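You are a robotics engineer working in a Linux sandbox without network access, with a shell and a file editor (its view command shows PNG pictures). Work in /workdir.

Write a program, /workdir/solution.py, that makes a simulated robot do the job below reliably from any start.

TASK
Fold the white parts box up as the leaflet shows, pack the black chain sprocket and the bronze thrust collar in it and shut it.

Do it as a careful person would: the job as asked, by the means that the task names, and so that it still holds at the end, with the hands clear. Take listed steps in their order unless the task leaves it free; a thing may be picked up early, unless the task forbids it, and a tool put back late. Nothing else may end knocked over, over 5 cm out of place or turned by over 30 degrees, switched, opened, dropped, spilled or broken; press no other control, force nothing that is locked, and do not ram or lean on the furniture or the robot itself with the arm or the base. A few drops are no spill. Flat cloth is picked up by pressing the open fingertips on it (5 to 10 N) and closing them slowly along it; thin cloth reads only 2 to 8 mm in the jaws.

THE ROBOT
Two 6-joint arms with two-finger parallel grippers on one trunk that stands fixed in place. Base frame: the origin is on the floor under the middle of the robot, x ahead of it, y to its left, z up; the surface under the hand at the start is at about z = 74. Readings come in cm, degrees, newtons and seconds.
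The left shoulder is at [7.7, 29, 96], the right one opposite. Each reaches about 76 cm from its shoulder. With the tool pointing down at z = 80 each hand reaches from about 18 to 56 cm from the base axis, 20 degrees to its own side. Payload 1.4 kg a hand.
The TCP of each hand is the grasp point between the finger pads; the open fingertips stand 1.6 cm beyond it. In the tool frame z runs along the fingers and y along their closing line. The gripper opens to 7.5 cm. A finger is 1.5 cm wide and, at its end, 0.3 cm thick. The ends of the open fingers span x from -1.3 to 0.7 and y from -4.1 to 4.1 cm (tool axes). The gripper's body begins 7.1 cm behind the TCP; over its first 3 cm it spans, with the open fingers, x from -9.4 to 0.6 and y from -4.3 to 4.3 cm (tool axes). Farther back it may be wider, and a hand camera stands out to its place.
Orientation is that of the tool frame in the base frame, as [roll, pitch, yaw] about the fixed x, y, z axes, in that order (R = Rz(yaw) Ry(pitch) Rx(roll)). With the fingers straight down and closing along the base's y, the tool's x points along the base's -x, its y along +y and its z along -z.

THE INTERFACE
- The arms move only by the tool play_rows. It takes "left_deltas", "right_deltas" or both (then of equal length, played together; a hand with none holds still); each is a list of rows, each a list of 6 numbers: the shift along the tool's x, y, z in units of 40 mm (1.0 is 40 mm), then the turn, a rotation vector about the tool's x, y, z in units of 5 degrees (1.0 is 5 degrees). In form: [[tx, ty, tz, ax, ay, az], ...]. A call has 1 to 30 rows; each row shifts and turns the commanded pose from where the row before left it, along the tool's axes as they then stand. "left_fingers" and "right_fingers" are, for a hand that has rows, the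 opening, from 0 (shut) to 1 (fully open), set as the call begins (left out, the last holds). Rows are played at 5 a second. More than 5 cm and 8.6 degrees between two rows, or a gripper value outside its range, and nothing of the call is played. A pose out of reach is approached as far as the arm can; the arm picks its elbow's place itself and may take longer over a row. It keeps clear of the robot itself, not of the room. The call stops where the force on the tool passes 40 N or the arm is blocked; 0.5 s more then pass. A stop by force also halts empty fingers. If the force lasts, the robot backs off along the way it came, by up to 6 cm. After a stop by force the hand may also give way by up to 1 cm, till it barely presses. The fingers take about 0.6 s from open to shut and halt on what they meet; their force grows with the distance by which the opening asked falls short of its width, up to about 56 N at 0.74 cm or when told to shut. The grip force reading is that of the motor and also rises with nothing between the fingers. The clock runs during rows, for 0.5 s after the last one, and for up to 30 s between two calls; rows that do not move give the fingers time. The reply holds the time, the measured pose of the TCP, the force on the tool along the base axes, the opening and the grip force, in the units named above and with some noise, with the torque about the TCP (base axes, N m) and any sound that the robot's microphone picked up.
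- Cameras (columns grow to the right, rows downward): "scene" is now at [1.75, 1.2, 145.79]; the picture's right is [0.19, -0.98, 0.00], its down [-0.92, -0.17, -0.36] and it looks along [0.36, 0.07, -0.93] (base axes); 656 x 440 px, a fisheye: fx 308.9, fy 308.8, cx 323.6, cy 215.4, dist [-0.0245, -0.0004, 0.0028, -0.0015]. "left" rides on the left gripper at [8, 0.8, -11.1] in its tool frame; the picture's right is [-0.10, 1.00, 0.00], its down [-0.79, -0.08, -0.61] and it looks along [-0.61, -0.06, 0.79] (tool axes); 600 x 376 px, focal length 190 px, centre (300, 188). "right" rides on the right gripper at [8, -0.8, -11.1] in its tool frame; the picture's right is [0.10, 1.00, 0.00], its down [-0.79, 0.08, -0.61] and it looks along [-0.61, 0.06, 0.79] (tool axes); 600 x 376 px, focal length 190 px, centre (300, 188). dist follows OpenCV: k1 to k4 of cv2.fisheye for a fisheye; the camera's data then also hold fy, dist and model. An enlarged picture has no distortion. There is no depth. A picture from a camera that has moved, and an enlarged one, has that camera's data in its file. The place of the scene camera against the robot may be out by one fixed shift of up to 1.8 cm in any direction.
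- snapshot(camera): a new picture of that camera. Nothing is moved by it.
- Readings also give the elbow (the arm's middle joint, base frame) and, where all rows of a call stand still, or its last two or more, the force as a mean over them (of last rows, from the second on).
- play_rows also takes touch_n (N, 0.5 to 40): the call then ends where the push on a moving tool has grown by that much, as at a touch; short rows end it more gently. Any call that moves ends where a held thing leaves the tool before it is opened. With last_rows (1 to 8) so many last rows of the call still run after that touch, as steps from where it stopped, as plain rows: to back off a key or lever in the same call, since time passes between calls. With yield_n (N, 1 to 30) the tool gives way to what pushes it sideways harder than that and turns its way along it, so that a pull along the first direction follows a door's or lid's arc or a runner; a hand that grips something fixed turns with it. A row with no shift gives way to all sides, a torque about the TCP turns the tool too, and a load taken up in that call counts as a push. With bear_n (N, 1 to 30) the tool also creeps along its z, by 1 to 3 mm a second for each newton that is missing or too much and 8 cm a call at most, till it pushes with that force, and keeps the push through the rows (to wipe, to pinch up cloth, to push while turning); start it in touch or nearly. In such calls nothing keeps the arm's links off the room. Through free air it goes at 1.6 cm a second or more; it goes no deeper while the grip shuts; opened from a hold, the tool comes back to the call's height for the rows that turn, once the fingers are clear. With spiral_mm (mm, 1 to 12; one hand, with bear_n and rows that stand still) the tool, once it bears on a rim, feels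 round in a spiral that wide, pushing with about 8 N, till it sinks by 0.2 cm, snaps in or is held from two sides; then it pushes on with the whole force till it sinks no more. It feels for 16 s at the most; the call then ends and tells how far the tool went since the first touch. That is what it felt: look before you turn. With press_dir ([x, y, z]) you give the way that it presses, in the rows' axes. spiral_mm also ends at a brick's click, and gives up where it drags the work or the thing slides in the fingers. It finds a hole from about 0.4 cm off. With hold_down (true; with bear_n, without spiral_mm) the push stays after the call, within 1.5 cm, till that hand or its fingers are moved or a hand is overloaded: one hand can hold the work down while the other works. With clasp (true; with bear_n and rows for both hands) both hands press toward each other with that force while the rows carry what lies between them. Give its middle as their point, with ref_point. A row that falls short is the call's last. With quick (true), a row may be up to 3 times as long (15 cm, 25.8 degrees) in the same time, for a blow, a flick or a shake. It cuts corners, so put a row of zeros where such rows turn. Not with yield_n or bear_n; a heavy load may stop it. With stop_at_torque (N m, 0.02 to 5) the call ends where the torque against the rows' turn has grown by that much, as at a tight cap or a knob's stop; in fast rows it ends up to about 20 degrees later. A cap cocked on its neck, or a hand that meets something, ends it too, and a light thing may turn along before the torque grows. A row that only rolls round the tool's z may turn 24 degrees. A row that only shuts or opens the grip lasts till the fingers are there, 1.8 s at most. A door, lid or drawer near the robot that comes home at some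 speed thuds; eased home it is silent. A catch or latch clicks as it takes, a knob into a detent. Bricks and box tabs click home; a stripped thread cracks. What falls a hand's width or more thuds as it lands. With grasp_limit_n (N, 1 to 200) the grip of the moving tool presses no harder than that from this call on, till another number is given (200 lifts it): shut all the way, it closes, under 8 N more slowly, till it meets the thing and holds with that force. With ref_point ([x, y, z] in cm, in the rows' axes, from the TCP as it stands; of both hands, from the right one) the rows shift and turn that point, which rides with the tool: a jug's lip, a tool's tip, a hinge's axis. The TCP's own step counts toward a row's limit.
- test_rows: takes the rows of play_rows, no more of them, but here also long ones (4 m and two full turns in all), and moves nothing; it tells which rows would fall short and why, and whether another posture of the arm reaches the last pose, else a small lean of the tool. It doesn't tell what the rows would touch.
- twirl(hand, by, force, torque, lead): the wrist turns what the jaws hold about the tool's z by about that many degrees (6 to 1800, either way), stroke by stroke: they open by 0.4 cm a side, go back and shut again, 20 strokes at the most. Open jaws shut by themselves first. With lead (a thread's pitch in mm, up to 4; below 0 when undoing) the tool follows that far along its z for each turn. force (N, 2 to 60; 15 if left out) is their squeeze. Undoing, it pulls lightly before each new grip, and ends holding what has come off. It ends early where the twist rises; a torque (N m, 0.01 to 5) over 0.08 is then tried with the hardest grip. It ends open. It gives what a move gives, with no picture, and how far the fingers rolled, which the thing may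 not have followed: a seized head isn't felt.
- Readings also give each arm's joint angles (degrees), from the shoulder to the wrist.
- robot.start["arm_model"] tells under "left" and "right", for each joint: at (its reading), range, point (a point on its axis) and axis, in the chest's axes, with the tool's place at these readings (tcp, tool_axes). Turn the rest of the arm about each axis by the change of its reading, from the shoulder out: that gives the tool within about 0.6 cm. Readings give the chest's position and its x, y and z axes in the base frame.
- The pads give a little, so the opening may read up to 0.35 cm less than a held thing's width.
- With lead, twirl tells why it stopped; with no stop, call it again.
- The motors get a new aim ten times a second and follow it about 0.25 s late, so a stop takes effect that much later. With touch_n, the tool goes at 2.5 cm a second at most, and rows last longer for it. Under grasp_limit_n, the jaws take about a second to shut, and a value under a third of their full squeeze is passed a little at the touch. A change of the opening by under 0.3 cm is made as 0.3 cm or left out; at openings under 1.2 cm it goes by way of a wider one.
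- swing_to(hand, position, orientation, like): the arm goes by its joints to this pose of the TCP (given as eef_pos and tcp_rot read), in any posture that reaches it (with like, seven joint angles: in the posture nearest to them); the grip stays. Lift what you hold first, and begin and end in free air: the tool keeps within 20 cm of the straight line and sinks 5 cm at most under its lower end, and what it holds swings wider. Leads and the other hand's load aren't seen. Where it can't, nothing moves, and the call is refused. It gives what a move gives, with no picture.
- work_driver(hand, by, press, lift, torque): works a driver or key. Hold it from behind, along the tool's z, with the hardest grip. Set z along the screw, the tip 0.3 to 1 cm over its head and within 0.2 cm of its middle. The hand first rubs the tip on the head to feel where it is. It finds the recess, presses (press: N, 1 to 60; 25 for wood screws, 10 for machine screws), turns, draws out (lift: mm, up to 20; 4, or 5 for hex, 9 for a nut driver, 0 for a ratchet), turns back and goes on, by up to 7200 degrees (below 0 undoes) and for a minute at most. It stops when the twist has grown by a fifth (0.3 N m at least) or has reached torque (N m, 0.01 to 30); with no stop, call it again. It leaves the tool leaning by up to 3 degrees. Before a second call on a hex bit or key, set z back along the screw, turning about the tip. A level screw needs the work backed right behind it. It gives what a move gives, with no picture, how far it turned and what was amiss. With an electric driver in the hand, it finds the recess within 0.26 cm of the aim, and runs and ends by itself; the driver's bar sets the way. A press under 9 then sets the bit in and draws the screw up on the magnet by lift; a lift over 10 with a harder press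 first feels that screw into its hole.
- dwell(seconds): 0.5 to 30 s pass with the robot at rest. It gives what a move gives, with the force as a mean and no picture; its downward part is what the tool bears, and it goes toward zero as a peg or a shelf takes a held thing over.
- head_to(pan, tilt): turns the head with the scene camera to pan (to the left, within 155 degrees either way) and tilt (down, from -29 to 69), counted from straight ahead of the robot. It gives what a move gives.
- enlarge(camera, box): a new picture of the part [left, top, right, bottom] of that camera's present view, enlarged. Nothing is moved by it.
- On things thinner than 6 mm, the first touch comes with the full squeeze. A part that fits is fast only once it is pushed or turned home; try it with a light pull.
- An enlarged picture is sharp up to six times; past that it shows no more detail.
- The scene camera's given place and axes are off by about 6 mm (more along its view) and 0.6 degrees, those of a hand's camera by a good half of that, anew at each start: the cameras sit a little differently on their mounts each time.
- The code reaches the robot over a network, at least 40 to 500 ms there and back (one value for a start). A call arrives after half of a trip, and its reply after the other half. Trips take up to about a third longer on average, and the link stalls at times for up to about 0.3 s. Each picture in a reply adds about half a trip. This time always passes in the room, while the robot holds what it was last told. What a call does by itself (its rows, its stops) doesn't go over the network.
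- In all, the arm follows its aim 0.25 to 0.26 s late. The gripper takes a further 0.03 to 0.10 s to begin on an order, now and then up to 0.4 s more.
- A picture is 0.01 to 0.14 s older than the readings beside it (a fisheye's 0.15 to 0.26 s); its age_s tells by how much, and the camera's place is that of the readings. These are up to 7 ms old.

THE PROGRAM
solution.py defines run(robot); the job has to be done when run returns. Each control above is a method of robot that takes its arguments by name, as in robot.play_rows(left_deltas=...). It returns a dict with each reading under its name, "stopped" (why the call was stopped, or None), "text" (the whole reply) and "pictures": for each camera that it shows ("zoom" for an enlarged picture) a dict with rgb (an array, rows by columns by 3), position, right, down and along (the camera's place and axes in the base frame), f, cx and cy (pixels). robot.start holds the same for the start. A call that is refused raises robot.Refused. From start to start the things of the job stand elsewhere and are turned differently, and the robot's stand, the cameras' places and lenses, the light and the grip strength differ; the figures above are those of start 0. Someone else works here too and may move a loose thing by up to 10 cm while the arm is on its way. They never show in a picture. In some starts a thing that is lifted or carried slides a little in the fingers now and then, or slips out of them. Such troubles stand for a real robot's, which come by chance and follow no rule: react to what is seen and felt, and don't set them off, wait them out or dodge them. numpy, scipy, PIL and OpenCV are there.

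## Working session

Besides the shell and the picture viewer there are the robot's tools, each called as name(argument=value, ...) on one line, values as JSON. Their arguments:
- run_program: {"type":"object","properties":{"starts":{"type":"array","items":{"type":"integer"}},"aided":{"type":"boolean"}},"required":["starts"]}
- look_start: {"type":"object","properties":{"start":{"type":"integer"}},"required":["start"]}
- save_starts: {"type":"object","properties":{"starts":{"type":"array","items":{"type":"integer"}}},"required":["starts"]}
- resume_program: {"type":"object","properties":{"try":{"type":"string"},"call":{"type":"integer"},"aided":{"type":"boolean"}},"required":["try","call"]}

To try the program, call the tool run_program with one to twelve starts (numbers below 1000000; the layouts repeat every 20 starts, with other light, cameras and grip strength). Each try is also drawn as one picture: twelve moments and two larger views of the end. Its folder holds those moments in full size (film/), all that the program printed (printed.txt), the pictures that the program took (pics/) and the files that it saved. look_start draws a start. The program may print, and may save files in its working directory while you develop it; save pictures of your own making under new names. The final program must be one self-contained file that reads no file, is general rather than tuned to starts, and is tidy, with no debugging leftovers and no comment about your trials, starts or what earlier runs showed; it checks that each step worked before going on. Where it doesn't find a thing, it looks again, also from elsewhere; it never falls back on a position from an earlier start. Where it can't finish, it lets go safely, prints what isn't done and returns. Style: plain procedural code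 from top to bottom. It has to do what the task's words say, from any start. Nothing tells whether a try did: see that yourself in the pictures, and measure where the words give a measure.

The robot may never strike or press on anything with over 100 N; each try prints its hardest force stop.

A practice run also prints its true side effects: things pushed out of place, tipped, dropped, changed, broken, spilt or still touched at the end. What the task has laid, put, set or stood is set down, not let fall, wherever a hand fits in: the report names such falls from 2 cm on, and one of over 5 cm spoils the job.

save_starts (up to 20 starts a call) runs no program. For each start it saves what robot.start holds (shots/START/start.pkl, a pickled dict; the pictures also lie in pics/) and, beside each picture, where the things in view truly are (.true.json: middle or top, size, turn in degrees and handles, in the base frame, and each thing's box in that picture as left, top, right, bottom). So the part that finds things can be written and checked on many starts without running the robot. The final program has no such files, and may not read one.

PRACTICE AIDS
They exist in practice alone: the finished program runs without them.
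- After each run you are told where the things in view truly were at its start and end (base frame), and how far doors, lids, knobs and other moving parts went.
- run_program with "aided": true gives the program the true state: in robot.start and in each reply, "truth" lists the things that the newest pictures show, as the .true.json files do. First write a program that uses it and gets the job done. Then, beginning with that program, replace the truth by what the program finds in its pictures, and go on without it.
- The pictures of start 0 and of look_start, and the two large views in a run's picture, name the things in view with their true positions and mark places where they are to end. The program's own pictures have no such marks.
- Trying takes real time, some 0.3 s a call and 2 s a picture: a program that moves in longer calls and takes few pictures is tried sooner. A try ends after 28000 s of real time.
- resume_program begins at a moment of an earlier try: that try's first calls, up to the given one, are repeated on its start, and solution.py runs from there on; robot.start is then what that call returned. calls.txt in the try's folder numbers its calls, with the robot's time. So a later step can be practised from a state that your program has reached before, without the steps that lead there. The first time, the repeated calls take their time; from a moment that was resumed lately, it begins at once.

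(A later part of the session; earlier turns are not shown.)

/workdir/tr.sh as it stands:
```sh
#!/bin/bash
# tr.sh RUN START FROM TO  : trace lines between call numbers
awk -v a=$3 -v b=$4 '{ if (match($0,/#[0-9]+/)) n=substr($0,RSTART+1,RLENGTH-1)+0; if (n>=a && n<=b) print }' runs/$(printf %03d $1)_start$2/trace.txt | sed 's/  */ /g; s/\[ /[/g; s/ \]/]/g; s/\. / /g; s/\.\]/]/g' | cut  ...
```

```bash
cd /workdir; ./tr.sh 98 62 572 641 215
```

```text
 look 55 #572 l ok=True 328/0.84 dpose [0.6 -0.3] -0.4 {'top': -2.6, 'inner': 3.2, 'flap': -2.3} 0.1s front=90 top=86 inner=93 flap=57 s-=91 w-=94 e-+=88 s+=91 w+=94 e++=87 B[36.1, 3.3, 74.1],-4,0
#573 travel:6 r [-0.6 -37.1 23.6] d [-0.3 -0.1 0] F [4 -1 2] op 7.49 g 0 front=90 top=86 inner=93 flap=57 s-=91 w-=94 e-+=88 s+=91 w+=94 e++=87 B[36.1, 3.3, 74.1],-4,0
#574 travel:9 r [-1.2 -8 9] d [-0.3 -0.2 -0.4] F [0 1 2] op 0.00 g 44 front=90 top=86 inner=93 flap=57 s-=91 w-=94 e-+=88 s+=91 w+=94 e++=87 B[36.1, 3.3, 74.1],-4,0
#575 touch_down:2 r [-1.2 -6.9 7.1] d [-0.3 -0.1 -0.1] F [-0 -1 1] op 0.00 g 44 front=90 top=86 inner=93 flap=57 s-=91 w-=94 e-+=88 s+=91 w+=94 e++=87 B[36.1, 3.3, 74.1],-4,0
#576 touch_down:3 r [-1.2 -6.9 6.1] d [-0.4 -0.2 -0.1] F [-0 -2 16] op 0.00 g 43 front=90 top=86 inner=93 flap=57 s-=91 w-=94 e-+=88 s+=91 w+=94 e++=87 B[36.1, 3.3, 74.1],-4,0
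 look 56 #577 l ok=True 332/0.89 dpose [0.5 -0.3] -0.4 {'top': -2.7, 'inner': 3.2, 'flap': -2.2} 0.1s front=90 top=86 inner=93 flap=57 s-=91 w-=94 e-+=88 s+=91 w+=94 e++=87 B[36.1, 3.3, 74.1],-4,0
#578 lift_lid:9 l [-1.2 29 2.3] d [-0.5 0.3 -0.2] F [-0 1 2] op 3.96 g 0 front=90 top=86 inner=93 flap=57 s-=91 w-=94 e-+=88 s+=91 w+=94 e++=87 B[36.1, 3.3, 74.1],-4,0
#579 lift_lid:10 l [-1.2 29 2.3] d [-0.4 0.1 -0.1] F [-2 4 8] op 0.22 g 29 front=90 top=86 inner=93 flap=54 s-=91 w-=94 e-+=88 s+=91 w+=94 e++=87 B[36.1, 3.3, 74.1],-4,0
#580 lift_lid:11 l [-1.2 17.4 18.6] d [-0.5 0.1 -0.4] F [-2 5 -2] op 0.22 g 29 front=90 top=86 inner=93 back=29 lid=28 flap=68 s-=91 w-=94 e-+=88 s+=91 w+=94 e++=87 B[35.5, 2.3, 74.6],-7,3
#581 lift_lid:12 l [-1.2 17.4 18.6] d [-0.5 0.1 -0.4] F [-3 4 -2] op 0.22 g 29 front=90 top=86 inner=93 back=29 lid=28 flap=68 s-=91 w-=94 e-+=88 s+=91 w+=94 e++=87 B[35.5, 2.3, 74.7],-7,3
#582 lift_lid:13 l [-1.2 26.3 10.8] d [0.5 0.3 0.1] F [1 0 2] op 0.22 g 29 front=90 top=86 inner=93 back=13 lid=12 flap=54 s-=91 w-=94 e-+=88 s+=91 w+=94 e++=87 B[36.0, 3.4, 74.7],-5,4
#583 lift_lid:14 l [-1.2 26.3 10.8] d [0.5 0.1 -0.1] F [1 -0 2] op 4.03 g 0 front=90 top=86 inner=93 back=10 lid=10 flap=54 s-=91 w-=94 e-+=88 s+=91 w+=94 e++=87 B[36.1, 3.5, 74.1],-6,0
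#584 lift_lid:15 l [-1.2 25 18] d [0 -0.1 0.1] F [-5 1 -2] op 4.03 g 0 front=90 top=86 inner=93 back=10 lid=10 flap=54 s-=91 w-=94 e-+=88 s+=91 w+=94 e++=87 B[36.1, 3.5, 74.1],-6,0
 look 57 #585 l ok=True 295/0.83 dpose [0.4 -0.3] 0.2 {'top': -2.8, 'inner': 3.1} 0.9s front=90 top=86 inner=93 back=10 lid=10 flap=54 s-=91 w-=94 e-+=88 s+=91 w+=94 e++=87 B[36.1, 3.5, 74.1],-6,0
== 1163 #585 lift_lid lid l front=90 top=86 inner=93 back=10 lid=10 flap=54 s-=91 w-=94 e-+=88 s+=91 w+=94 e++=87 B[36.1, 3.5, 74.1],-6,0
#586 swing_lid:5 l [-1.2 23.1 1.1] d [-0.3 -0.1 -0] F [-1 2 2] op 0.00 g 40 front=90 top=86 inner=93 back=10 lid=11 flap=57 s-=91 w-=94 e-+=88 s+=91 w+=94 e++=87 B[36.2, 2.9, 74.2],-6,0
#587 swing_lid:8 l [-1.2 16.1 8.2] d [-0.1 0.1 -0.2] F [1 3 -2] op 0.00 g 41 front=90 top=86 inner=93 back=28 lid=24 flap=57 s-=91 w-=94 e-+=88 s+=91 w+=94 e++=87 B[36.4, 1.7, 74.2],-6,0
#588 swing_lid:8 l [-1.2 12.3 9.6] d [0.1 0.6 -0.1] F [2 3 -3] op 3.71 g 0 front=90 top=86 inner=93 back=51 lid=25 flap=57 s-=91 w-=94 e-+=88 s+=91 w+=94 e++=88 B[36.5, 1.6, 74.1],-6,0
#589 swing_lid:8 l [-1.2 9.6 8.6] d [0.3 0.2 0.1] F [-0 2 -3] op 7.49 g 0 front=90 top=86 inner=93 back=73 lid=23 flap=57 s-=91 w-=94 e-+=89 s+=91 w+=94 e++=89 B[36.4, 1.6, 74.1],-6,0
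#590 swing_lid:8 l [-1.2 5.8 7.4] d [0 0.5 -0.1] F [-4 5 3] op 7.49 g 0 front=90 top=86 inner=93 back=90 lid=35 flap=57 s-=91 w-=94 e-+=90 s+=91 w+=94 e++=90 B[36.6, 1.5, 74.1],-7,0
#591 swing_lid:8 l [-1.2 5 6.5] d [0.7 0.9 0.6] F [-1 7 8] op 7.49 g 0 front=90 top=86 inner=93 back=90 lid=37 flap=58 s-=91 w-=94 e-+=90 s+=91 w+=94 e++=90 B[36.9, 1.1, 74.1],-8,0
#592 swing_lid:11 r [-1.2 -7.1 6.9] d [-0.4 -2.1 -2.1] F [2 -4 -2] op 0.00 g 44 front=90 top=86 inner=93 back=90 lid=52 flap=52 s-=91 w-=94 e-+=90 s+=91 w+=94 e++=90 B[37.2, 2.2, 74.1],-9,0
#593 swing_lid:12 r [-1.2 -12.5 10.5] d [-0 -0.1 -0.1] F [-1 2 -3] op 0.00 g 44 front=90 top=86 inner=93 back=90 lid=53 flap=52 s-=91 w-=94 e-+=90 s+=91 w+=94 e++=90 B[37.1, 2.3, 74.1],-9,0
== 1182 #593 swing_lid lid l front=90 top=86 inner=93 back=90 lid=53 flap=52 s-=91 w-=94 e-+=90 s+=91 w+=94 e++=90 B[37.1, 2.3, 74.1],-9,0
 look 58 #594 r ok=False 0/0.00 dpose [-0.6 0.9] 3.2 {'top': -2.6, 'inner': 3.0, 'lid': 4.3, 'flap': 2.9} 8.3s front=90 top=86 inner=93 back=90 lid=53 flap=52 s-=91 w-=94 e-+=90 s+=91 w+=94 e++=90 B[37.1, 2.3, 74.1]
PRINT #594 the lid isn't seen over the box; trying again
#595 let_go:10 l [-1.2 5 6.5] d [0.6 0.6 0.1] F [1 2 3] op 7.49 g 0 front=90 top=86 inner=93 back=90 lid=53 flap=52 s-=91 w-=94 e-+=90 s+=91 w+=94 e++=90 B[37.1, 2.2, 74.1],-9,0
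#596 let_go:11 l [-3.1 7.4 9.1] d [0.4 -0.2 0.5] F [4 -1 -2] op 7.49 g 0 front=90 top=86 inner=93 back=80 lid=39 flap=52 s-=91 w-=94 e-+=89 s+=91 w+=94 e++=89 B[36.9, 2.1, 74.1],-8,0
#597 rise:5 l [-3.1 7.4 21] d [0.5 -0 0.8] F [1 -1 -4] op 7.49 g 0 front=90 top=86 inner=93 back=58 lid=32 flap=52 s-=91 w-=94 e-+=88 s+=91 w+=94 e++=88 B[36.9, 2.1, 74.1],-8,0
#598 park:3 l [-10.5 30.4 23.6] d [-0 0.1 -0.2] F [-2 -3 -3] op 7.49 g 0 front=90 top=86 inner=93 back=47 lid=28 flap=52 s-=91 w-=94 e-+=88 s+=91 w+=94 e++=88 B[36.9, 2.1, 74.1],-8,0
#600 let_go:10 r [-1.2 -12.5 10.5] d [0.2 -0.1 0.2] F [-1 1 -2] op 2.48 g 0 front=90 top=86 inner=93 back=47 lid=28 flap=52 s-=91 w-=94 e-+=88 s+=91 w+=94 e++=88 B[36.9, 2.1, 74.1],-8,0
#601 let_go:11 r [-0.3 -14.8 13.6] d [-0.2 -0.1 -0.1] F [-0 1 -3] op 2.48 g 0 front=90 top=86 inner=93 back=47 lid=28 flap=52 s-=91 w-=94 e-+=88 s+=91 w+=94 e++=88 B[36.9, 2.1, 74.1],-8,0
#602 rise:5 r [-0.3 -14.8 21] d [0.2 -0.1 -0] F [-1 1 -1] op 2.48 g 0 front=90 top=86 inner=93 back=47 lid=28 flap=52 s-=91 w-=94 e-+=88 s+=91 w+=94 e++=88 B[36.9, 2.1, 74.1],-8,0
#603 park:3 r [-0.5 -37.2 23.6] d [0.2 -0 0] F [1 1 -2] op 2.48 g 0 front=90 top=86 inner=93 back=47 lid=28 flap=52 s-=91 w-=94 e-+=88 s+=91 w+=94 e++=88 B[36.9, 2.1, 74.1],-8,0
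== 1206 #604 let_go front=90 top=86 inner=93 back=47 lid=28 flap=52 s-=91 w-=94 e-+=88 w+=94 e++=88 B[36.9, 2.1, 74.1],-8,0
 look 59 #606 s ok=True 148/0.74 dpose [0.5 -0.3] 0.2 {'top': -2.6, 'inner': 3.0, 'flap': 2.8, 'e-+': -6.1, 'e++': -5.6} 21.6s front=90 top=86 inner=93 back=47 lid=28 flap=52 s-=91 w-=94 e-+=88 w+=94 e++=88 B[36.9, 
#607 travel:9 l [-1.2 25 18] d [-0.4 -0.1 -0.3] F [-4 -0 -2] op 7.49 g 0 front=90 top=86 inner=93 back=47 lid=28 flap=52 s-=91 w-=94 e-+=88 s+=91 w+=94 e++=88 B[36.9, 2.1, 74.1],-8,0
 look 60 #608 l ok=True 145/0.78 dpose [0.5 0.2] 0.3 {'top': -2.7, 'inner': 3.0, 'flap': 2.2, 'e-+': -6.1, 'e++': -5.6} 3.7s front=90 top=86 inner=93 back=47 lid=28 flap=52 s-=91 w-=94 e-+=88 s+=91 w+=94 e++=88 B[36
#609 travel:6 r [0.9 -36.6 23.6] d [-0.1 0.1 0] F [0 -1 1] op 2.48 g 0 front=90 top=86 inner=93 back=47 lid=28 flap=52 s-=91 w-=94 e-+=88 s+=91 w+=94 e++=88 B[36.9, 2.1, 74.1],-8,0
#610 travel:9 r [-1.2 -8 9] d [-0.6 0.2 -0.1] F [1 -0 2] op 0.00 g 43 front=90 top=86 inner=93 back=47 lid=28 flap=52 s-=91 w-=94 e-+=88 s+=91 w+=94 e++=88 B[36.9, 2.1, 74.1],-8,0
#611 touch_down:2 r [-1.2 -6.9 7.1] d [-0.3 -0.1 -0] F [-2 -2 2] op 0.00 g 44 front=90 top=86 inner=93 back=47 lid=28 flap=52 s-=91 w-=94 e-+=88 s+=91 w+=94 e++=88 B[36.9, 2.1, 74.1],-8,0
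#612 touch_down:3 r [-1.2 -6.9 6.1] d [-0.5 -0.2 0.1] F [1 -3 17] op 0.00 g 44 front=90 top=86 inner=93 back=47 lid=28 flap=52 s-=91 w-=94 e-+=88 s+=91 w+=94 e++=88 B[36.9, 2.1, 74.1],-8,0
 look 61 #613 l ok=True 135/0.75 dpose [0.5 0.2] 0.2 {'top': -2.9, 'inner': 3.0, 'e-+': -6.1, 'e++': -5.6} 0.2s front=90 top=86 inner=93 back=47 lid=28 flap=52 s-=91 w-=94 e-+=88 s+=91 w+=94 e++=88 B[36.9, 2.1, 74.1
== 1240 #613 lift_lid lid l front=90 top=86 inner=93 back=47 lid=28 flap=52 s-=91 w-=94 e-+=88 s+=91 w+=94 e++=88 B[36.9, 2.1, 74.1],-8,0
#614 swing_lid:8 l [-1.2 16.1 8.2] d [-0.3 -0.1 -0.3] F [-0 0 3] op 0.00 g 42 front=90 top=86 inner=93 back=47 lid=28 flap=52 s-=91 w-=94 e-+=88 s+=91 w+=94 e++=88 B[36.9, 2.1, 74.1],-8,0
#615 swing_lid:8 l [-1.2 12.3 9.6] d [-0.1 0.2 0.1] F [3 1 -3] op 3.71 g 0 front=90 top=86 inner=93 back=57 lid=29 flap=52 s-=91 w-=94 e-+=88 s+=91 w+=94 e++=88 B[36.9, 2.1, 74.1],-8,0
#616 swing_lid:8 l [-1.2 9.6 8.6] d [0.1 0.2 0.2] F [-1 1 -3] op 7.49 g 0 front=90 top=86 inner=93 back=75 lid=34 flap=52 s-=91 w-=94 e-+=89 s+=91 w+=94 e++=89 B[36.9, 2.1, 74.1],-8,0
#617 swing_lid:8 l [-1.2 5.8 7.4] d [-0 0.3 0] F [-4 2 3] op 7.49 g 0 front=90 top=86 inner=93 back=90 lid=48 flap=52 s-=91 w-=94 e-+=90 s+=91 w+=94 e++=90 B[36.9, 2.1, 74.1],-8,0
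#618 swing_lid:8 l [-1.2 5 6.5] d [0 0.3 0.1] F [1 3 4] op 7.49 g 0 front=90 top=86 inner=93 back=90 lid=58 flap=52 s-=91 w-=94 e-+=90 s+=91 w+=94 e++=90 B[36.9, 2.1, 74.1],-8,0
#619 swing_lid:11 r [-1.2 -7.1 6.9] d [-0.4 -0.3 -0.4] F [2 1 -3] op 0.00 g 44 front=90 top=86 inner=93 back=90 lid=58 flap=52 s-=91 w-=94 e-+=90 s+=91 w+=94 e++=90 B[36.9, 2.1, 74.1],-8,0
#620 swing_lid:12 r [-1.2 -12.5 10.5] d [0.1 -0.1 0.1] F [0 0 -2] op 0.00 g 44 front=90 top=86 inner=93 back=90 lid=58 flap=52 s-=91 w-=94 e-+=90 s+=91 w+=94 e++=90 B[36.9, 2.1, 74.1],-8,0
== 1253 #620 swing_lid lid l front=90 top=86 inner=93 back=90 lid=58 flap=52 s-=91 w-=94 e-+=90 s+=91 w+=94 e++=90 B[36.9, 2.1, 74.1],-8,0
 look 62 #621 r ok=True 77/0.71 dpose [0.1 -0.3] -0.1 {'top': -2.9, 'inner': 3.0} 5.2s front=90 top=86 inner=93 back=90 lid=58 flap=52 s-=91 w-=94 e-+=90 s+=91 w+=94 e++=90 B[36.9, 2.1, 74.1],-8,0
#622 push_flap:4 r [-1.2 -8.3 13.7] d [-0.2 0.1 -0.1] F [-5 -2 0] op 0.00 g 44 front=90 top=86 inner=93 back=90 lid=58 flap=52 s-=91 w-=94 e-+=90 s+=91 w+=94 e++=90 B[36.9, 2.1, 74.1],-8,0
#623 push_flap:5 r [-1.2 -5.2 9.5] d [0.1 -0.7 -0.1] F [-2 -5 2] op 0.00 g 44 front=90 top=86 inner=93 back=85 lid=68 flap=100 s-=91 w-=94 e-+=89 s+=91 w+=94 e++=89 B[36.9, 2.2, 74.1],-8,0
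#624 turn_lid:5 l [-0.9 2.1 7.8] d [0.3 0.1 0.3] F [-2 1 -1] op 7.49 g 0 front=90 top=86 inner=93 back=86 lid=76 flap=106 s-=91 w-=93 e-+=90 s+=91 w+=93 e++=89 B[37.0, 2.2, 74.1],-8,0
#625 turn_lid:5 l [-0.9 2 7.4] d [0.2 0.1 0.4] F [-1 1 1] op 7.49 g 0 front=90 top=86 inner=93 back=86 lid=79 flap=108 s-=91 w-=93 e-+=90 s+=91 w+=93 e++=90 B[37.0, 2.2, 74.1],-8,0
#626 push_flap:11 r [-1.2 -12.5 10.5] d [-0 0 0] F [-0 1 -3] op 0.00 g 44 front=90 top=86 inner=93 back=87 lid=80 flap=94 s-=91 w-=93 e-+=90 s+=91 w+=93 e++=90 B[37.0, 2.3, 74.1],-8,0
#627 turn_lid:5 l [-0.9 1.9 7.1] d [0.2 0.2 0.4] F [-2 1 1] op 7.49 g 0 front=90 top=86 inner=93 back=87 lid=82 flap=93 s-=91 w-=93 e-+=90 s+=91 w+=93 e++=90 B[37.0, 2.3, 74.1],-8,0
#628 turn_lid:5 l [-0.9 2.7 8.9] d [-0.2 0.2 -0.3] F [1 -1 3] op 7.49 g 0 front=90 top=86 inner=93 back=87 lid=83 flap=93 s-=91 w-=93 e-+=90 s+=91 w+=93 e++=90 B[36.9, 2.3, 74.1],-8,0
 look 63 #629 r ok=True 118/0.78 dpose [0.3 -0.3] 0.2 {'top': -2.9, 'inner': 2.9, 'flap': -26.0} 5.9s front=90 top=86 inner=93 back=87 lid=83 flap=93 s-=91 w-=93 e-+=90 s+=91 w+=93 e++=90 B[36.9, 2.3, 74.1],-8,0
== 1275 #629 tuck_flap lid l front=90 top=86 inner=93 back=87 lid=83 flap=93 s-=91 w-=93 e-+=90 s+=91 w+=93 e++=90 B[36.9, 2.3, 74.1],-8,0
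#630 turn_lid:5 l [-1 1.6 5.6] d [0.2 -0.5 0.5] F [-3 2 2] op 7.49 g 0 front=90 top=86 inner=93 back=88 lid=95 flap=85 s-=91 w-=93 e-+=90 s+=91 w+=93 e++=90 B[37.0, 2.2, 74.1],-8,0
#631 press_home:7 l [-1 1.6 5.6] d [0.3 -0.4 0.5] F [-3 1 4] op 7.49 g 0 front=90 top=86 inner=93 back=88 lid=95 flap=85 s-=91 w-=93 e-+=90 s+=91 w+=93 e++=90 B[37.0, 2.2, 74.1],-8,0
#632 press_home:8 l [-1 1.9 7.8] d [-0.2 0.3 -0.1] F [0 -1 -3] op 7.49 g 0 front=90 top=86 inner=93 back=88 lid=95 flap=85 s-=91 w-=93 e-+=90 s+=91 w+=93 e++=90 B[37.0, 2.2, 74.1],-8,0
 look 64 #633 r ok=True 75/0.66 dpose [0.4 -0.3] 0.2 {'top': -2.9, 'inner': 2.9, 'back': -2.1, 'flap': 4.8, 's-': 2.2} 0.4s front=90 top=86 inner=93 back=88 lid=95 flap=85 s-=91 w-=93 e-+=90 s+=91 w+=93 e++=90 B[37.
#634 press_home:11 l [-1 3.6 13.6] d [0.1 0.3 0.1] F [-1 -1 -4] op 7.49 g 0 front=90 top=86 inner=93 back=88 lid=95 flap=85 s-=91 w-=93 e-+=90 s+=91 w+=93 e++=90 B[37.0, 2.2, 74.1],-8,0
 look 65 #635 r ok=True 84/0.68 dpose [0.5 -0.3] -0.0 {'top': -2.9, 'inner': 2.9, 'flap': 5.1, 's-': 2.1, 's+': 2.7} 0.5s front=90 top=86 inner=93 back=88 lid=95 flap=85 s-=91 w-=93 e-+=90 s+=91 w+=93 e++=90 B[37.0,
== 1297 #635 press_home lid l front=90 top=86 inner=93 back=88 lid=95 flap=85 s-=91 w-=93 e-+=90 s+=91 w+=93 e++=90 B[37.0, 2.2, 74.1],-8,0
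== 1297 #635 shut_lid front=90 top=86 inner=93 back=88 lid=95 flap=85 s-=91 w-=93 e-+=90 s+=91 w+=93 e++=90 B[37.0, 2.2, 74.1],-8,0
== 1297 #635 CHECKPOINT 13 front=90 top=86 inner=93 back=88 lid=95 flap=85 s-=91 w-=93 e-+=90 s+=91 w+=93 e++=90 B[37.0, 2.2, 74.1],-8,0
#636 park:3 l [-13.2 31.4 23.5] d [0 0.3 0] F [-0 -1 -3] op 7.49 g 0 front=90 top=86 inner=93 back=88 lid=95 flap=85 s-=91 w-=93 e-+=90 s+=91 w+=93 e++=90 B[37.0, 2.2, 74.1],-8,0
#638 park:3 r [0.3 -36 23.6] d [0.2 -0.1 0.2] F [0 -0 -2] op 0.00 g 44 front=90 top=86 inner=93 back=88 lid=95 flap=85 s-=91 w-=93 e-+=90 s+=91 w+=93 e++=90 B[37.0, 2.2, 74.1],-8,0
== 1306 #639 let_go front=90 top=86 inner=93 back=88 lid=95 flap=85 s-=91 w-=93 e-+=90 w+=93 e++=90 B[37.0, 2.2, 74.1],-8,0
== 1307 #641 end front=90 top=86 inner=93 back=88 lid=95 flap=85 s-=91 w-=93 e-+=90 w+=93 B[37.0, 2.2, 74.1],-8,0
PRINT #641 1307 #641 end front=90 top=86 inner=93 back=88 lid=95 flap=85 s-=91 w-=93 e-+=90 w+=93 B[37.0, 2.2, 74.1],-8,0
PRINT #641 real 1538
```

```bash
cd /workdir; ./tr.sh 98 109 312 415 190 | cut -c1-190 | sed 's/e--=[0-9]* //; s/e+-=[0-9]* //' | awk 'NR<32 || NR>50'
```

```text
#312 release_blank:2 r [-2 -14.9 8] d [-0 -0.1 -0] F [-1 0 -3] op 0.00 g 35 inner=20 s-=78 e-+=88 s+=75 B[36.6, -3.1, 74.2],4,0
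#313 park:3 r [-12.1 -31.9 24] d [0 -0.1 -0.2] F [-4 1 -2] op 0.00 g 35 s-=78 e-+=88 s+=75 B[36.6, -3.1, 74.2],4,0
#314 travel:9 l [-6 10.6 9.9] d [-0.2 -0.1 -0.1] F [2 -2 0] op 7.45 g 0 s-=78 e-+=88 s+=75 B[36.6, -3.1, 74.2],4,0
 look 37 #315 l ok=True 126/0.97 dpose [-2 0.3] 0.4 {} 0.3s s-=78 e-+=88 s+=75 B[36.6, -3.1, 74.2],4,0
== 581 #315 fold_ear s-=78 e-+=88 s+=75 B[36.6, -3.1, 74.2],4,0
== 581 #315 CHECKPOINT 6 s-=78 e-+=88 s+=75 B[36.6, -3.1, 74.2],4,0
#316 travel:9 l [6 10.6 9.9] d [-0.2 -0.1 0.3] F [-6 4 -1] op 7.45 g 0 s-=78 e-+=88 s+=75 B[36.6, -3.1, 74.2],4,0
 look 38 #317 l ok=True 156/0.95 dpose [-2.1 0.3] 0.2 {} 0.1s s-=78 e-+=88 s+=75 B[36.6, -3.1, 74.2],4,0
#318 travel:9 r [-2 -14.9 8] d [0 -0 -0.2] F [-4 -1 -1] op 0.00 g 34 inner=20 s-=78 e-+=88 s+=75 B[36.6, -3.1, 74.2],4,0
#319 touch_down:2 r [-2 -10.5 1.3] d [-0 -0.2 -0.1] F [-0 -1 2] op 0.00 g 35 inner=20 s-=78 e-+=88 s+=75 B[36.6, -3.1, 74.2],4,0
#320 touch_down:3 r [-2 -10.5 0.3] d [-0.2 -0.4 0] F [2 -3 19] op 0.00 g 35 inner=20 s-=78 e-+=88 s+=75 B[36.6, -3.1, 74.2],4,0
#321 turn_ear:7 l [6.2 10.6 4] d [0 -0.3 0.1] F [-4 3 0] op 7.45 g 0 inner=20 s-=78 e-+=88 s+=75 B[36.6, -3.1, 74.2],4,0
#322 turn_ear:8 l [6.2 10.6 4] d [0.5 -0.6 0.3] F [-6 4 2] op 0.24 g 21 inner=20 s-=78 e-+=88 s+=81 e++=31 B[36.6, -3.1, 74.2],5,0
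#323 turn_ear:9 l [6.3 4.1 4] d [0.4 0.3 0.3] F [5 -3 1] op 0.24 g 22 inner=20 s-=78 e-+=88 s+=82 e++=149 B[36.6, -3.1, 74.1],5,0
#324 turn_ear:11 l [6.2 4.2 4] d [0.5 0.1 0.3] F [6 -3 1] op 0.24 g 22 inner=20 s-=78 e-+=88 s+=82 e++=150 B[36.6, -3.1, 74.1],5,0
#325 turn_ear:12 l [4.4 7.4 4.3] d [0.5 -0.2 0.3] F [-3 3 -0] op 0.22 g 21 inner=20 s-=78 e-+=88 s+=82 e++=89 B[36.6, -3.1, 74.2],5,0
#326 turn_ear:13 l [4.4 7.4 4.3] d [0.4 -0.1 0.3] F [-4 3 0] op 3.53 g 0 inner=20 s-=78 e-+=88 s+=75 e++=88 B[36.6, -3.1, 74.2],5,0
#327 turn_ear:14 l [4.2 7.4 9.9] d [-0.3 -0.1 -0.3] F [5 -3 -0] op 3.53 g 0 inner=20 s-=78 e-+=88 s+=75 e++=88 B[36.6, -3.1, 74.2],5,0
#328 release_blank:1 r [-2 -10.5 0.8] d [-0.2 -0.4 -0.1] F [1 -1 -1] op 0.00 g 34 inner=20 s-=78 e-+=88 s+=75 e++=88 B[36.6, -3.1, 74.2],5,0
#329 release_blank:2 r [-2 -14.9 8] d [-0.1 -0 -0.1] F [-0 2 -2] op 0.00 g 35 inner=20 s-=78 e-+=88 s+=75 e++=88 B[36.6, -3.1, 74.2],5,0
#330 park:3 r [-11.9 -32.1 24] d [-0.1 0 -0.3] F [-3 2 -3] op 0.00 g 35 s-=78 e-+=88 s+=75 e++=88 B[36.6, -3.1, 74.2],5,0
#331 travel:9 l [6 10.6 9.9] d [-0 -0.2 0.3] F [-4 3 0] op 7.50 g 0 s-=78 e-+=88 s+=75 e++=88 B[36.6, -3.1, 74.2],5,0
 look 39 #332 l ok=True 166/0.93 dpose [-2.2 0.1] -0.8 {} 0.4s s-=78 e-+=88 s+=75 e++=88 B[36.6, -3.1, 74.2],5,0
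== 624 #332 fold_ear s-=78 e-+=88 s+=75 e++=88 B[36.6, -3.1, 74.2],5,0
== 624 #332 CHECKPOINT 7 s-=78 e-+=88 s+=75 e++=88 B[36.6, -3.1, 74.2],5,0
#333 travel:9 l [-8 0 9] d [-0.7 -0.2 -0.7] F [2 -6 -0] op 7.50 g 0 inner=20 s-=78 e-+=88 s+=75 e++=88 B[36.6, -3.1, 74.2],5,0
 look 40 #334 l ok=True 144/0.85 dpose [-2.1 0.1] -0.7 {} 0.1s inner=20 s-=78 e-+=88 s+=75 e++=88 B[36.6, -3.1, 74.2],5,0
#335 carry:4 l [-8 0 3.2] d [-0.2 -0 -0] F [-1 -1 2] op 7.50 g 0 inner=20 s-=78 e-+=88 s+=75 e++=88 B[36.6, -3.1, 74.2],5,0
#336 carry:5 l [-8 0 3.2] d [0.3 0.1 -0.2] F [-2 -0 5] op 0.21 g 49 inner=20 s-=88 e-+=88 s+=75 e++=88 B[36.5, -3.1, 74.1],4,0
#337 carry:9 l [-8 0 3.2] d [0.2 -0.1 -0.1] F [2 -4 -0] op 0.21 g 49 inner=20 s-=88 e-+=88 s+=75 e++=88 B[38.4, 5.8, 74.2],-4,0
#338 carry:10 l [-8 0 3.2] d [0.2 0.2 -0.2] F [3 -4 -1] op 4.00 g 0 inner=20 s-=78 e-+=88 s+=75 e++=88 B[38.4, 5.8, 74.2],-4,0
#357 roll_over:9 r [-5.6 -6.9 7.5] d [0 -1 -0.3] F [-5 -7 3] op 4.97 g 0 front=90 top=10 inner=35 back=2 s-=92 e-+=93 s+=75 e++=87 B[38.1, 5.8, 74.5],-5,2
#358 roll_over:9 r [-5.6 -5.9 5.9] d [-0.2 -1.2 -0.1] F [-4 -6 6] op 5.56 g 0 front=90 top=19 inner=50 s-=92 e-+=93 s+=76 e++=87 B[38.0, 5.9, 74.1],-6,0
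#359 roll_over:9 r [-5.6 -6.3 4.3] d [-0.1 -0.8 1.1] F [-3 -6 9] op 5.98 g 1 front=91 top=17 inner=62 s-=92 e-+=93 s+=77 e++=87 B[38.0, 5.9, 74.1],-6,0
#360 roll_over:9 r [-5.6 -6.6 3.4] d [0.1 -0.6 1.8] F [-2 -8 11] op 5.68 g 1 front=91 top=16 inner=71 s-=92 e-+=93 s+=78 e++=87 B[38.0, 5.9, 74.1],-6,0
#361 roll_over:9 r [-5.6 -6.9 3] d [0.1 -0.2 2.3] F [-2 -7 13] op 5.21 g 0 front=91 top=15 inner=76 s-=92 e-+=93 s+=78 e++=87 B[38.0, 5.9, 74.1],-6,0
#362 roll_over:9 r [-5.6 -7 2.9] d [0.1 0.3 2.6] F [-3 -6 13] op 4.62 g 1 front=91 top=16 inner=80 s-=92 e-+=93 s+=79 e++=87 B[38.0, 5.9, 74.1],-6,0
#363 roll_over:9 r [-5.6 -7 2.8] d [0.1 0.7 2.8] F [-2 -5 12] op 3.64 g 1 front=90 top=14 inner=86 s-=92 e-+=93 s+=80 e++=87 B[38.0, 5.9, 74.1],-6,0
#364 roll_over:12 r [-5.6 -7 2.8] d [-0 0.7 2.8] F [-3 -6 9] op 3.63 g 0 front=90 top=14 inner=90 s-=92 e-+=93 s+=81 e++=87 B[38.0, 5.9, 74.1],-6,0
#365 roll_over:12 r [-5.6 -7 2.9] d [-0 0.7 2.2] F [6 2 6] op 4.63 g 0 front=90 top=15 inner=93 s-=92 e-+=93 s+=81 e++=87 B[38.0, 5.9, 74.1],-6,0
#366 roll_over:12 r [-5.6 -6.9 3] d [-0.3 0.5 0.7] F [3 4 1] op 5.25 g 0 front=90 top=15 inner=107 s-=92 e-+=93 s+=83 e++=87 B[38.0, 5.9, 74.1],-6,0
#367 roll_over:12 r [-5.6 -6.6 3.4] d [-0.3 0.4 0.3] F [4 2 0] op 5.85 g 1 front=88 top=14 inner=102 s-=92 e-+=93 s+=82 e++=87 B[38.0, 5.9, 74.1],-6,0
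#368 roll_over:12 r [-5.6 -6.3 4.3] d [-0.3 0.1 0.2] F [4 2 -1] op 5.85 g 0 front=84 top=12 inner=92 s-=92 e-+=94 s+=81 e++=87 B[38.0, 5.9, 74.1],-6,0
#369 roll_over:13 r [-5.6 -7.4 9.3] d [0.1 0.2 0.3] F [-6 -6 1] op 5.85 g 0 front=51 top=6 inner=56 s-=92 e-+=94 s+=75 e++=87 B[38.0, 5.9, 74.1],-6,0
#370 roll_over:14 l [-0 5.6 5.6] d [-0.7 -0.4 0] F [0 1 -2] op 4.59 g 0 front=51 top=6 inner=56 s-=87 e-+=92 s+=75 e++=87 B[38.0, 5.9, 74.1],-6,0
#371 roll_over:15 l [-0 5.6 9.5] d [0.1 -0.5 0.3] F [0 -0 -2] op 4.59 g 0 front=51 top=6 inner=56 s-=78 e-+=88 s+=75 e++=87 B[38.0, 5.9, 74.2],-6,0
#372 park:3 l [-7.3 27.1 23.3] d [0.1 -0.2 0.3] F [0 -0 -1] op 4.59 g 0 front=51 top=6 inner=56 s-=78 e-+=88 s+=75 e++=87 B[38.0, 5.9, 74.2],-6,0
PRINT #372 the tabs haven't clicked; trying again
#374 park:3 r [-6.7 -39.9 24] d [-0.7 0.1 0.2] F [3 1 2] op 5.85 g 0 front=51 top=6 inner=56 s-=78 e-+=88 e++=87 B[38.0, 5.9, 74.2],-6,0
== 696 #375 let_go front=51 top=6 inner=56 s-=78 e-+=88 e++=87 B[38.0, 5.9, 74.2],-6,0
 look 44 #377 s ok=True 203/0.91 dpose [-2.1 0.1] -0.2 {'front': -5.1, 'top': 28.6, 'inner': 38.0} 11.6s front=51 top=6 inner=56 s-=78 e-+=88 e++=87 B[38.0, 5.9, 74.2],-6,0
#380 travel:9 r [-0 -15 10] d [-0.3 0.1 -0.1] F [-4 -4 -0] op 7.50 g 0 front=51 top=6 inner=56 s-=78 e-+=88 s+=75 e++=87 B[38.0, 5.9, 74.2],-6,0
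 look 45 #381 r ok=True 128/0.80 dpose [-2.1 0.1] -0.3 {'front': -2.3, 'top': 28.6, 'inner': 23.0} 1.1s front=51 top=6 inner=56 s-=78 e-+=88 s+=75 e++=87 B[38.0, 5.9, 74.2],-6,
#382 travel:6 l [-8.1 26.6 23.3] d [-0.1 -0 -0.1] F [-4 -1 -3] op 4.59 g 0 front=51 top=6 inner=56 s-=78 e-+=88 s+=75 e++=87 B[38.0, 5.9, 74.2],-6,0
#383 travel:9 l [-0 5.6 9.5] d [-0.3 -0.1 -0.2] F [0 -1 2] op 7.49 g 0 front=51 top=6 inner=56 s-=78 e-+=88 s+=75 e++=87 B[38.0, 5.9, 74.2],-6,0
 look 46 #384 l ok=True 133/0.62 dpose [-2.1 0.1] -0.3 {'front': -2.3, 'top': 28.6, 'inner': 22.9} 0.2s front=51 top=6 inner=56 s-=78 e-+=88 s+=75 e++=87 B[38.0, 5.9, 74.2],-6,
#385 touch_down:2 l [-0 5.6 7.3] d [-0.1 -0.2 -0] F [1 0 2] op 7.49 g 0 front=51 top=6 inner=56 s-=78 e-+=88 s+=75 e++=87 B[38.0, 5.9, 74.2],-6,0
#386 touch_down:3 l [-0 5.6 6.3] d [-0.7 -0.3 -0.1] F [-2 0 10] op 7.45 g 0 front=51 top=6 inner=56 s-=78 e-+=90 s+=78 e++=88 B[38.0, 5.9, 74.1],-6,0
#387 hold_sides:7 l [-0 5.6 5.9] d [-0.7 -0.2 -0.1] F [1 0 15] op 6.47 g 0 front=51 top=6 inner=56 s-=82 e-+=89 s+=79 e++=88 B[38.0, 5.9, 74.1],-6,0
#388 hold_sides:7 l [-0 5.6 5.6] d [-0.7 -0.1 -0.1] F [-1 1 16] op 5.47 g 0 front=51 top=6 inner=56 s-=87 e-+=88 s+=82 e++=87 B[38.0, 5.9, 74.1],-6,0
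#389 hold_sides:7 l [-0 5.6 5.2] d [-0.7 -0 -0.1] F [1 2 18] op 4.58 g 0 front=51 top=6 inner=56 s-=92 e-+=86 s+=85 e++=87 B[37.9, 5.9, 74.1],-6,0
#390 raise_front:5 r [-4 -13.8 9.3] d [-0.1 0.1 -0.1] F [-2 1 1] op 6.01 g 0 front=51 top=6 inner=56 s-=92 e-+=87 s+=85 e++=87 B[37.9, 5.9, 74.1],-6,0
#391 raise_front:6 r [-4 -9.8 4.3] d [-0.3 0.1 0.7] F [-4 -3 4] op 6.01 g 1 front=70 top=11 inner=89 s-=92 e-+=87 s+=85 e++=87 B[37.9, 5.9, 74.1],-6,0
#392 raise_front:8 r [-5.6 -8.1 3.6] d [0.5 0.3 0.7] F [0 -0 3] op 6.01 g 1 front=78 top=12 inner=95 s-=92 e-+=87 s+=85 e++=87 B[37.9, 5.9, 74.1],-6,0
#393 roll_over:9 r [-5.6 -6.6 3.4] d [0.1 -0.1 -0.3] F [-3 -3 3] op 5.73 g 1 front=88 top=14 inner=109 s-=92 e-+=87 s+=85 e++=87 B[37.9, 5.9, 74.1],-6,0
#394 roll_over:9 r [-5.6 -6.9 3] d [0.3 0.4 -0.4] F [-4 -1 4] op 5.25 g 1 front=89 top=14 inner=116 s-=92 e-+=87 s+=85 e++=87 B[37.9, 5.9, 74.1],-6,0
#395 roll_over:9 r [-5.6 -7 2.9] d [0.3 0.5 -0.1] F [-5 -2 5] op 4.68 g 1 front=89 top=14 inner=119 s-=92 e-+=87 s+=85 e++=87 B[37.9, 5.9, 74.1],-6,0
#396 roll_over:9 r [-5.6 -7 2.8] d [0.4 0.7 0] F [-4 -5 5] op 3.58 g 1 front=90 top=15 inner=124 s-=92 e-+=87 s+=86 e++=87 B[37.9, 5.9, 74.1],-6,0
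#397 snap_tabs:4 r [-5.6 -7.4 2.6] d [0.5 0.6 0.1] F [-1 -2 4] op 2.37 g 10 front=90 top=29 inner=126 s-=92 e-+=87 s+=86 e++=87 B[37.9, 5.9, 74.1],-6,0
#398 snap_tabs:8 r [4.8 -7.4 6] d [0.4 0.3 0.1] F [1 -0 16] op 1.61 g 16 front=90 top=42 inner=125 s-=92 e-+=88 s+=87 e++=87 B[37.9, 5.9, 74.1],-6,0
#399 snap_tabs:8 r [4.8 -7.4 6] d [0.3 0.3 0.1] F [3 1 17] op 1.58 g 5 front=90 top=45 inner=123 s-=92 e-+=88 s+=87 e++=87 B[37.9, 5.9, 74.1],-6,0
#400 snap_tabs:8 r [4.8 -7.4 6] d [0.2 0.2 -0.2] F [1 1 21] op 1.16 g 17 front=90 top=51 inner=124 s-=92 e-+=88 s+=88 e++=87 B[37.9, 5.9, 74.1],-6,0
#401 snap_tabs:8 r [4.8 -7.4 6] d [0.3 0.2 -0.2] F [-1 -1 23] op 1.46 g 1 front=90 top=55 inner=119 s-=92 e-+=88 s+=88 e++=87 B[37.9, 5.9, 74.1],-6,0
#402 snap_tabs:8 r [4.8 -7.4 6] d [0.1 0.2 -0.3] F [2 1 23] op 0.88 g 27 front=90 top=59 inner=121 s-=92 e-+=88 s+=88 e++=87 B[37.9, 5.9, 74.1],-6,0
#403 snap_tabs:8 r [4.8 -7.4 6] d [0.2 -0 -0.4] F [0 -0 22] op 1.48 g 0 front=90 top=68 inner=110 s-=92 e-+=88 s+=88 e++=87 B[37.9, 5.9, 74.1],-6,0
#404 snap_tabs:8 r [4.8 -7.4 6] d [0.1 0.1 -0.5] F [5 2 26] op 0.92 g 17 front=90 top=69 inner=111 s-=92 e-+=88 s+=88 e++=87 B[37.9, 5.9, 74.1],-6,0
#405 snap_tabs:8 r [4.8 -7.4 6] d [0.1 -0.1 -0.5] F [1 -0 25] op 1.51 g 0 front=90 top=71 inner=109 s-=92 e-+=88 s+=88 e++=87 B[37.9, 5.9, 74.1],-6,0
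#406 snap_tabs:8 r [4.8 -7.4 6] d [0.1 0.2 -0.5] F [1 1 26] op 0.88 g 46 front=90 top=71 inner=109 s-=92 e-+=89 s+=88 e++=87 B[37.9, 5.9, 74.1],-6,0
#407 snap_tabs:8 r [4.8 -7.4 6] d [0.1 -0.2 -0.5] F [-1 -1 25] op 1.48 g 0 front=90 top=72 inner=108 s-=92 e-+=89 s+=88 e++=87 B[37.9, 5.9, 74.1],-6,0
#408 snap_tabs:8 r [4.8 -7.4 6] d [0.2 0.1 -0.6] F [5 4 28] op 0.90 g 34 front=90 top=72 inner=109 s-=92 e-+=89 s+=88 e++=87 B[37.9, 5.9, 74.1],-6,0
#409 snap_tabs:8 r [4.8 -7.4 6] d [-0 -0.2 -1] F [-2 -1 28] op 1.48 g 0 front=90 top=72 inner=108 s-=92 e-+=89 s+=88 e++=87 B[37.9, 5.9, 74.1],-6,0
#410 snap_tabs:8 r [4.8 -7.4 6] d [0 0.2 -0.7] F [3 2 29] op 0.88 g 43 front=90 top=72 inner=109 s-=92 e-+=89 s+=88 e++=87 B[37.9, 5.9, 74.1],-6,0
 >> heard: click, click
#411 snap_tabs:8 r [4.8 -7.4 6] d [0.1 -0.1 -0.9] F [1 1 27] op 1.48 g 0 front=90 top=88 inner=93 s-=91 e-+=89 s+=89 e++=87 B[37.9, 5.9, 74.1],-6,0
#412 snap_tabs:11 r [4.8 -7.4 6] d [0.3 -0.1 0] F [-2 -2 6] op 1.47 g 0 front=90 top=88 inner=92 s-=91 e-+=90 s+=89 e++=87 B[37.9, 5.9, 74.1],-6,0
#413 snap_tabs:12 r [-5.6 -7.4 2.3] d [0.5 -0.3 -0.4] F [-1 -2 3] op 2.95 g 0 front=90 top=87 inner=92 s-=91 e-+=90 s+=89 e++=87 B[37.9, 5.9, 74.1],-6,0
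#414 roll_over:13 r [-5.6 -7.4 9.3] d [0.1 -0.4 -0.6] F [1 0 -2] op 2.97 g 0 front=90 top=87 inner=92 s-=91 e-+=90 s+=89 e++=87 B[37.9, 5.9, 74.1],-6,0
#415 roll_over:14 l [-0 5.6 5.6] d [-0.7 -0.4 -0] F [0 -0 -2] op 4.68 g 0 front=90 top=87 inner=92 s-=91 e-+=88 s+=89 e++=87 B[37.9, 5.9, 74.2],-6,0
```

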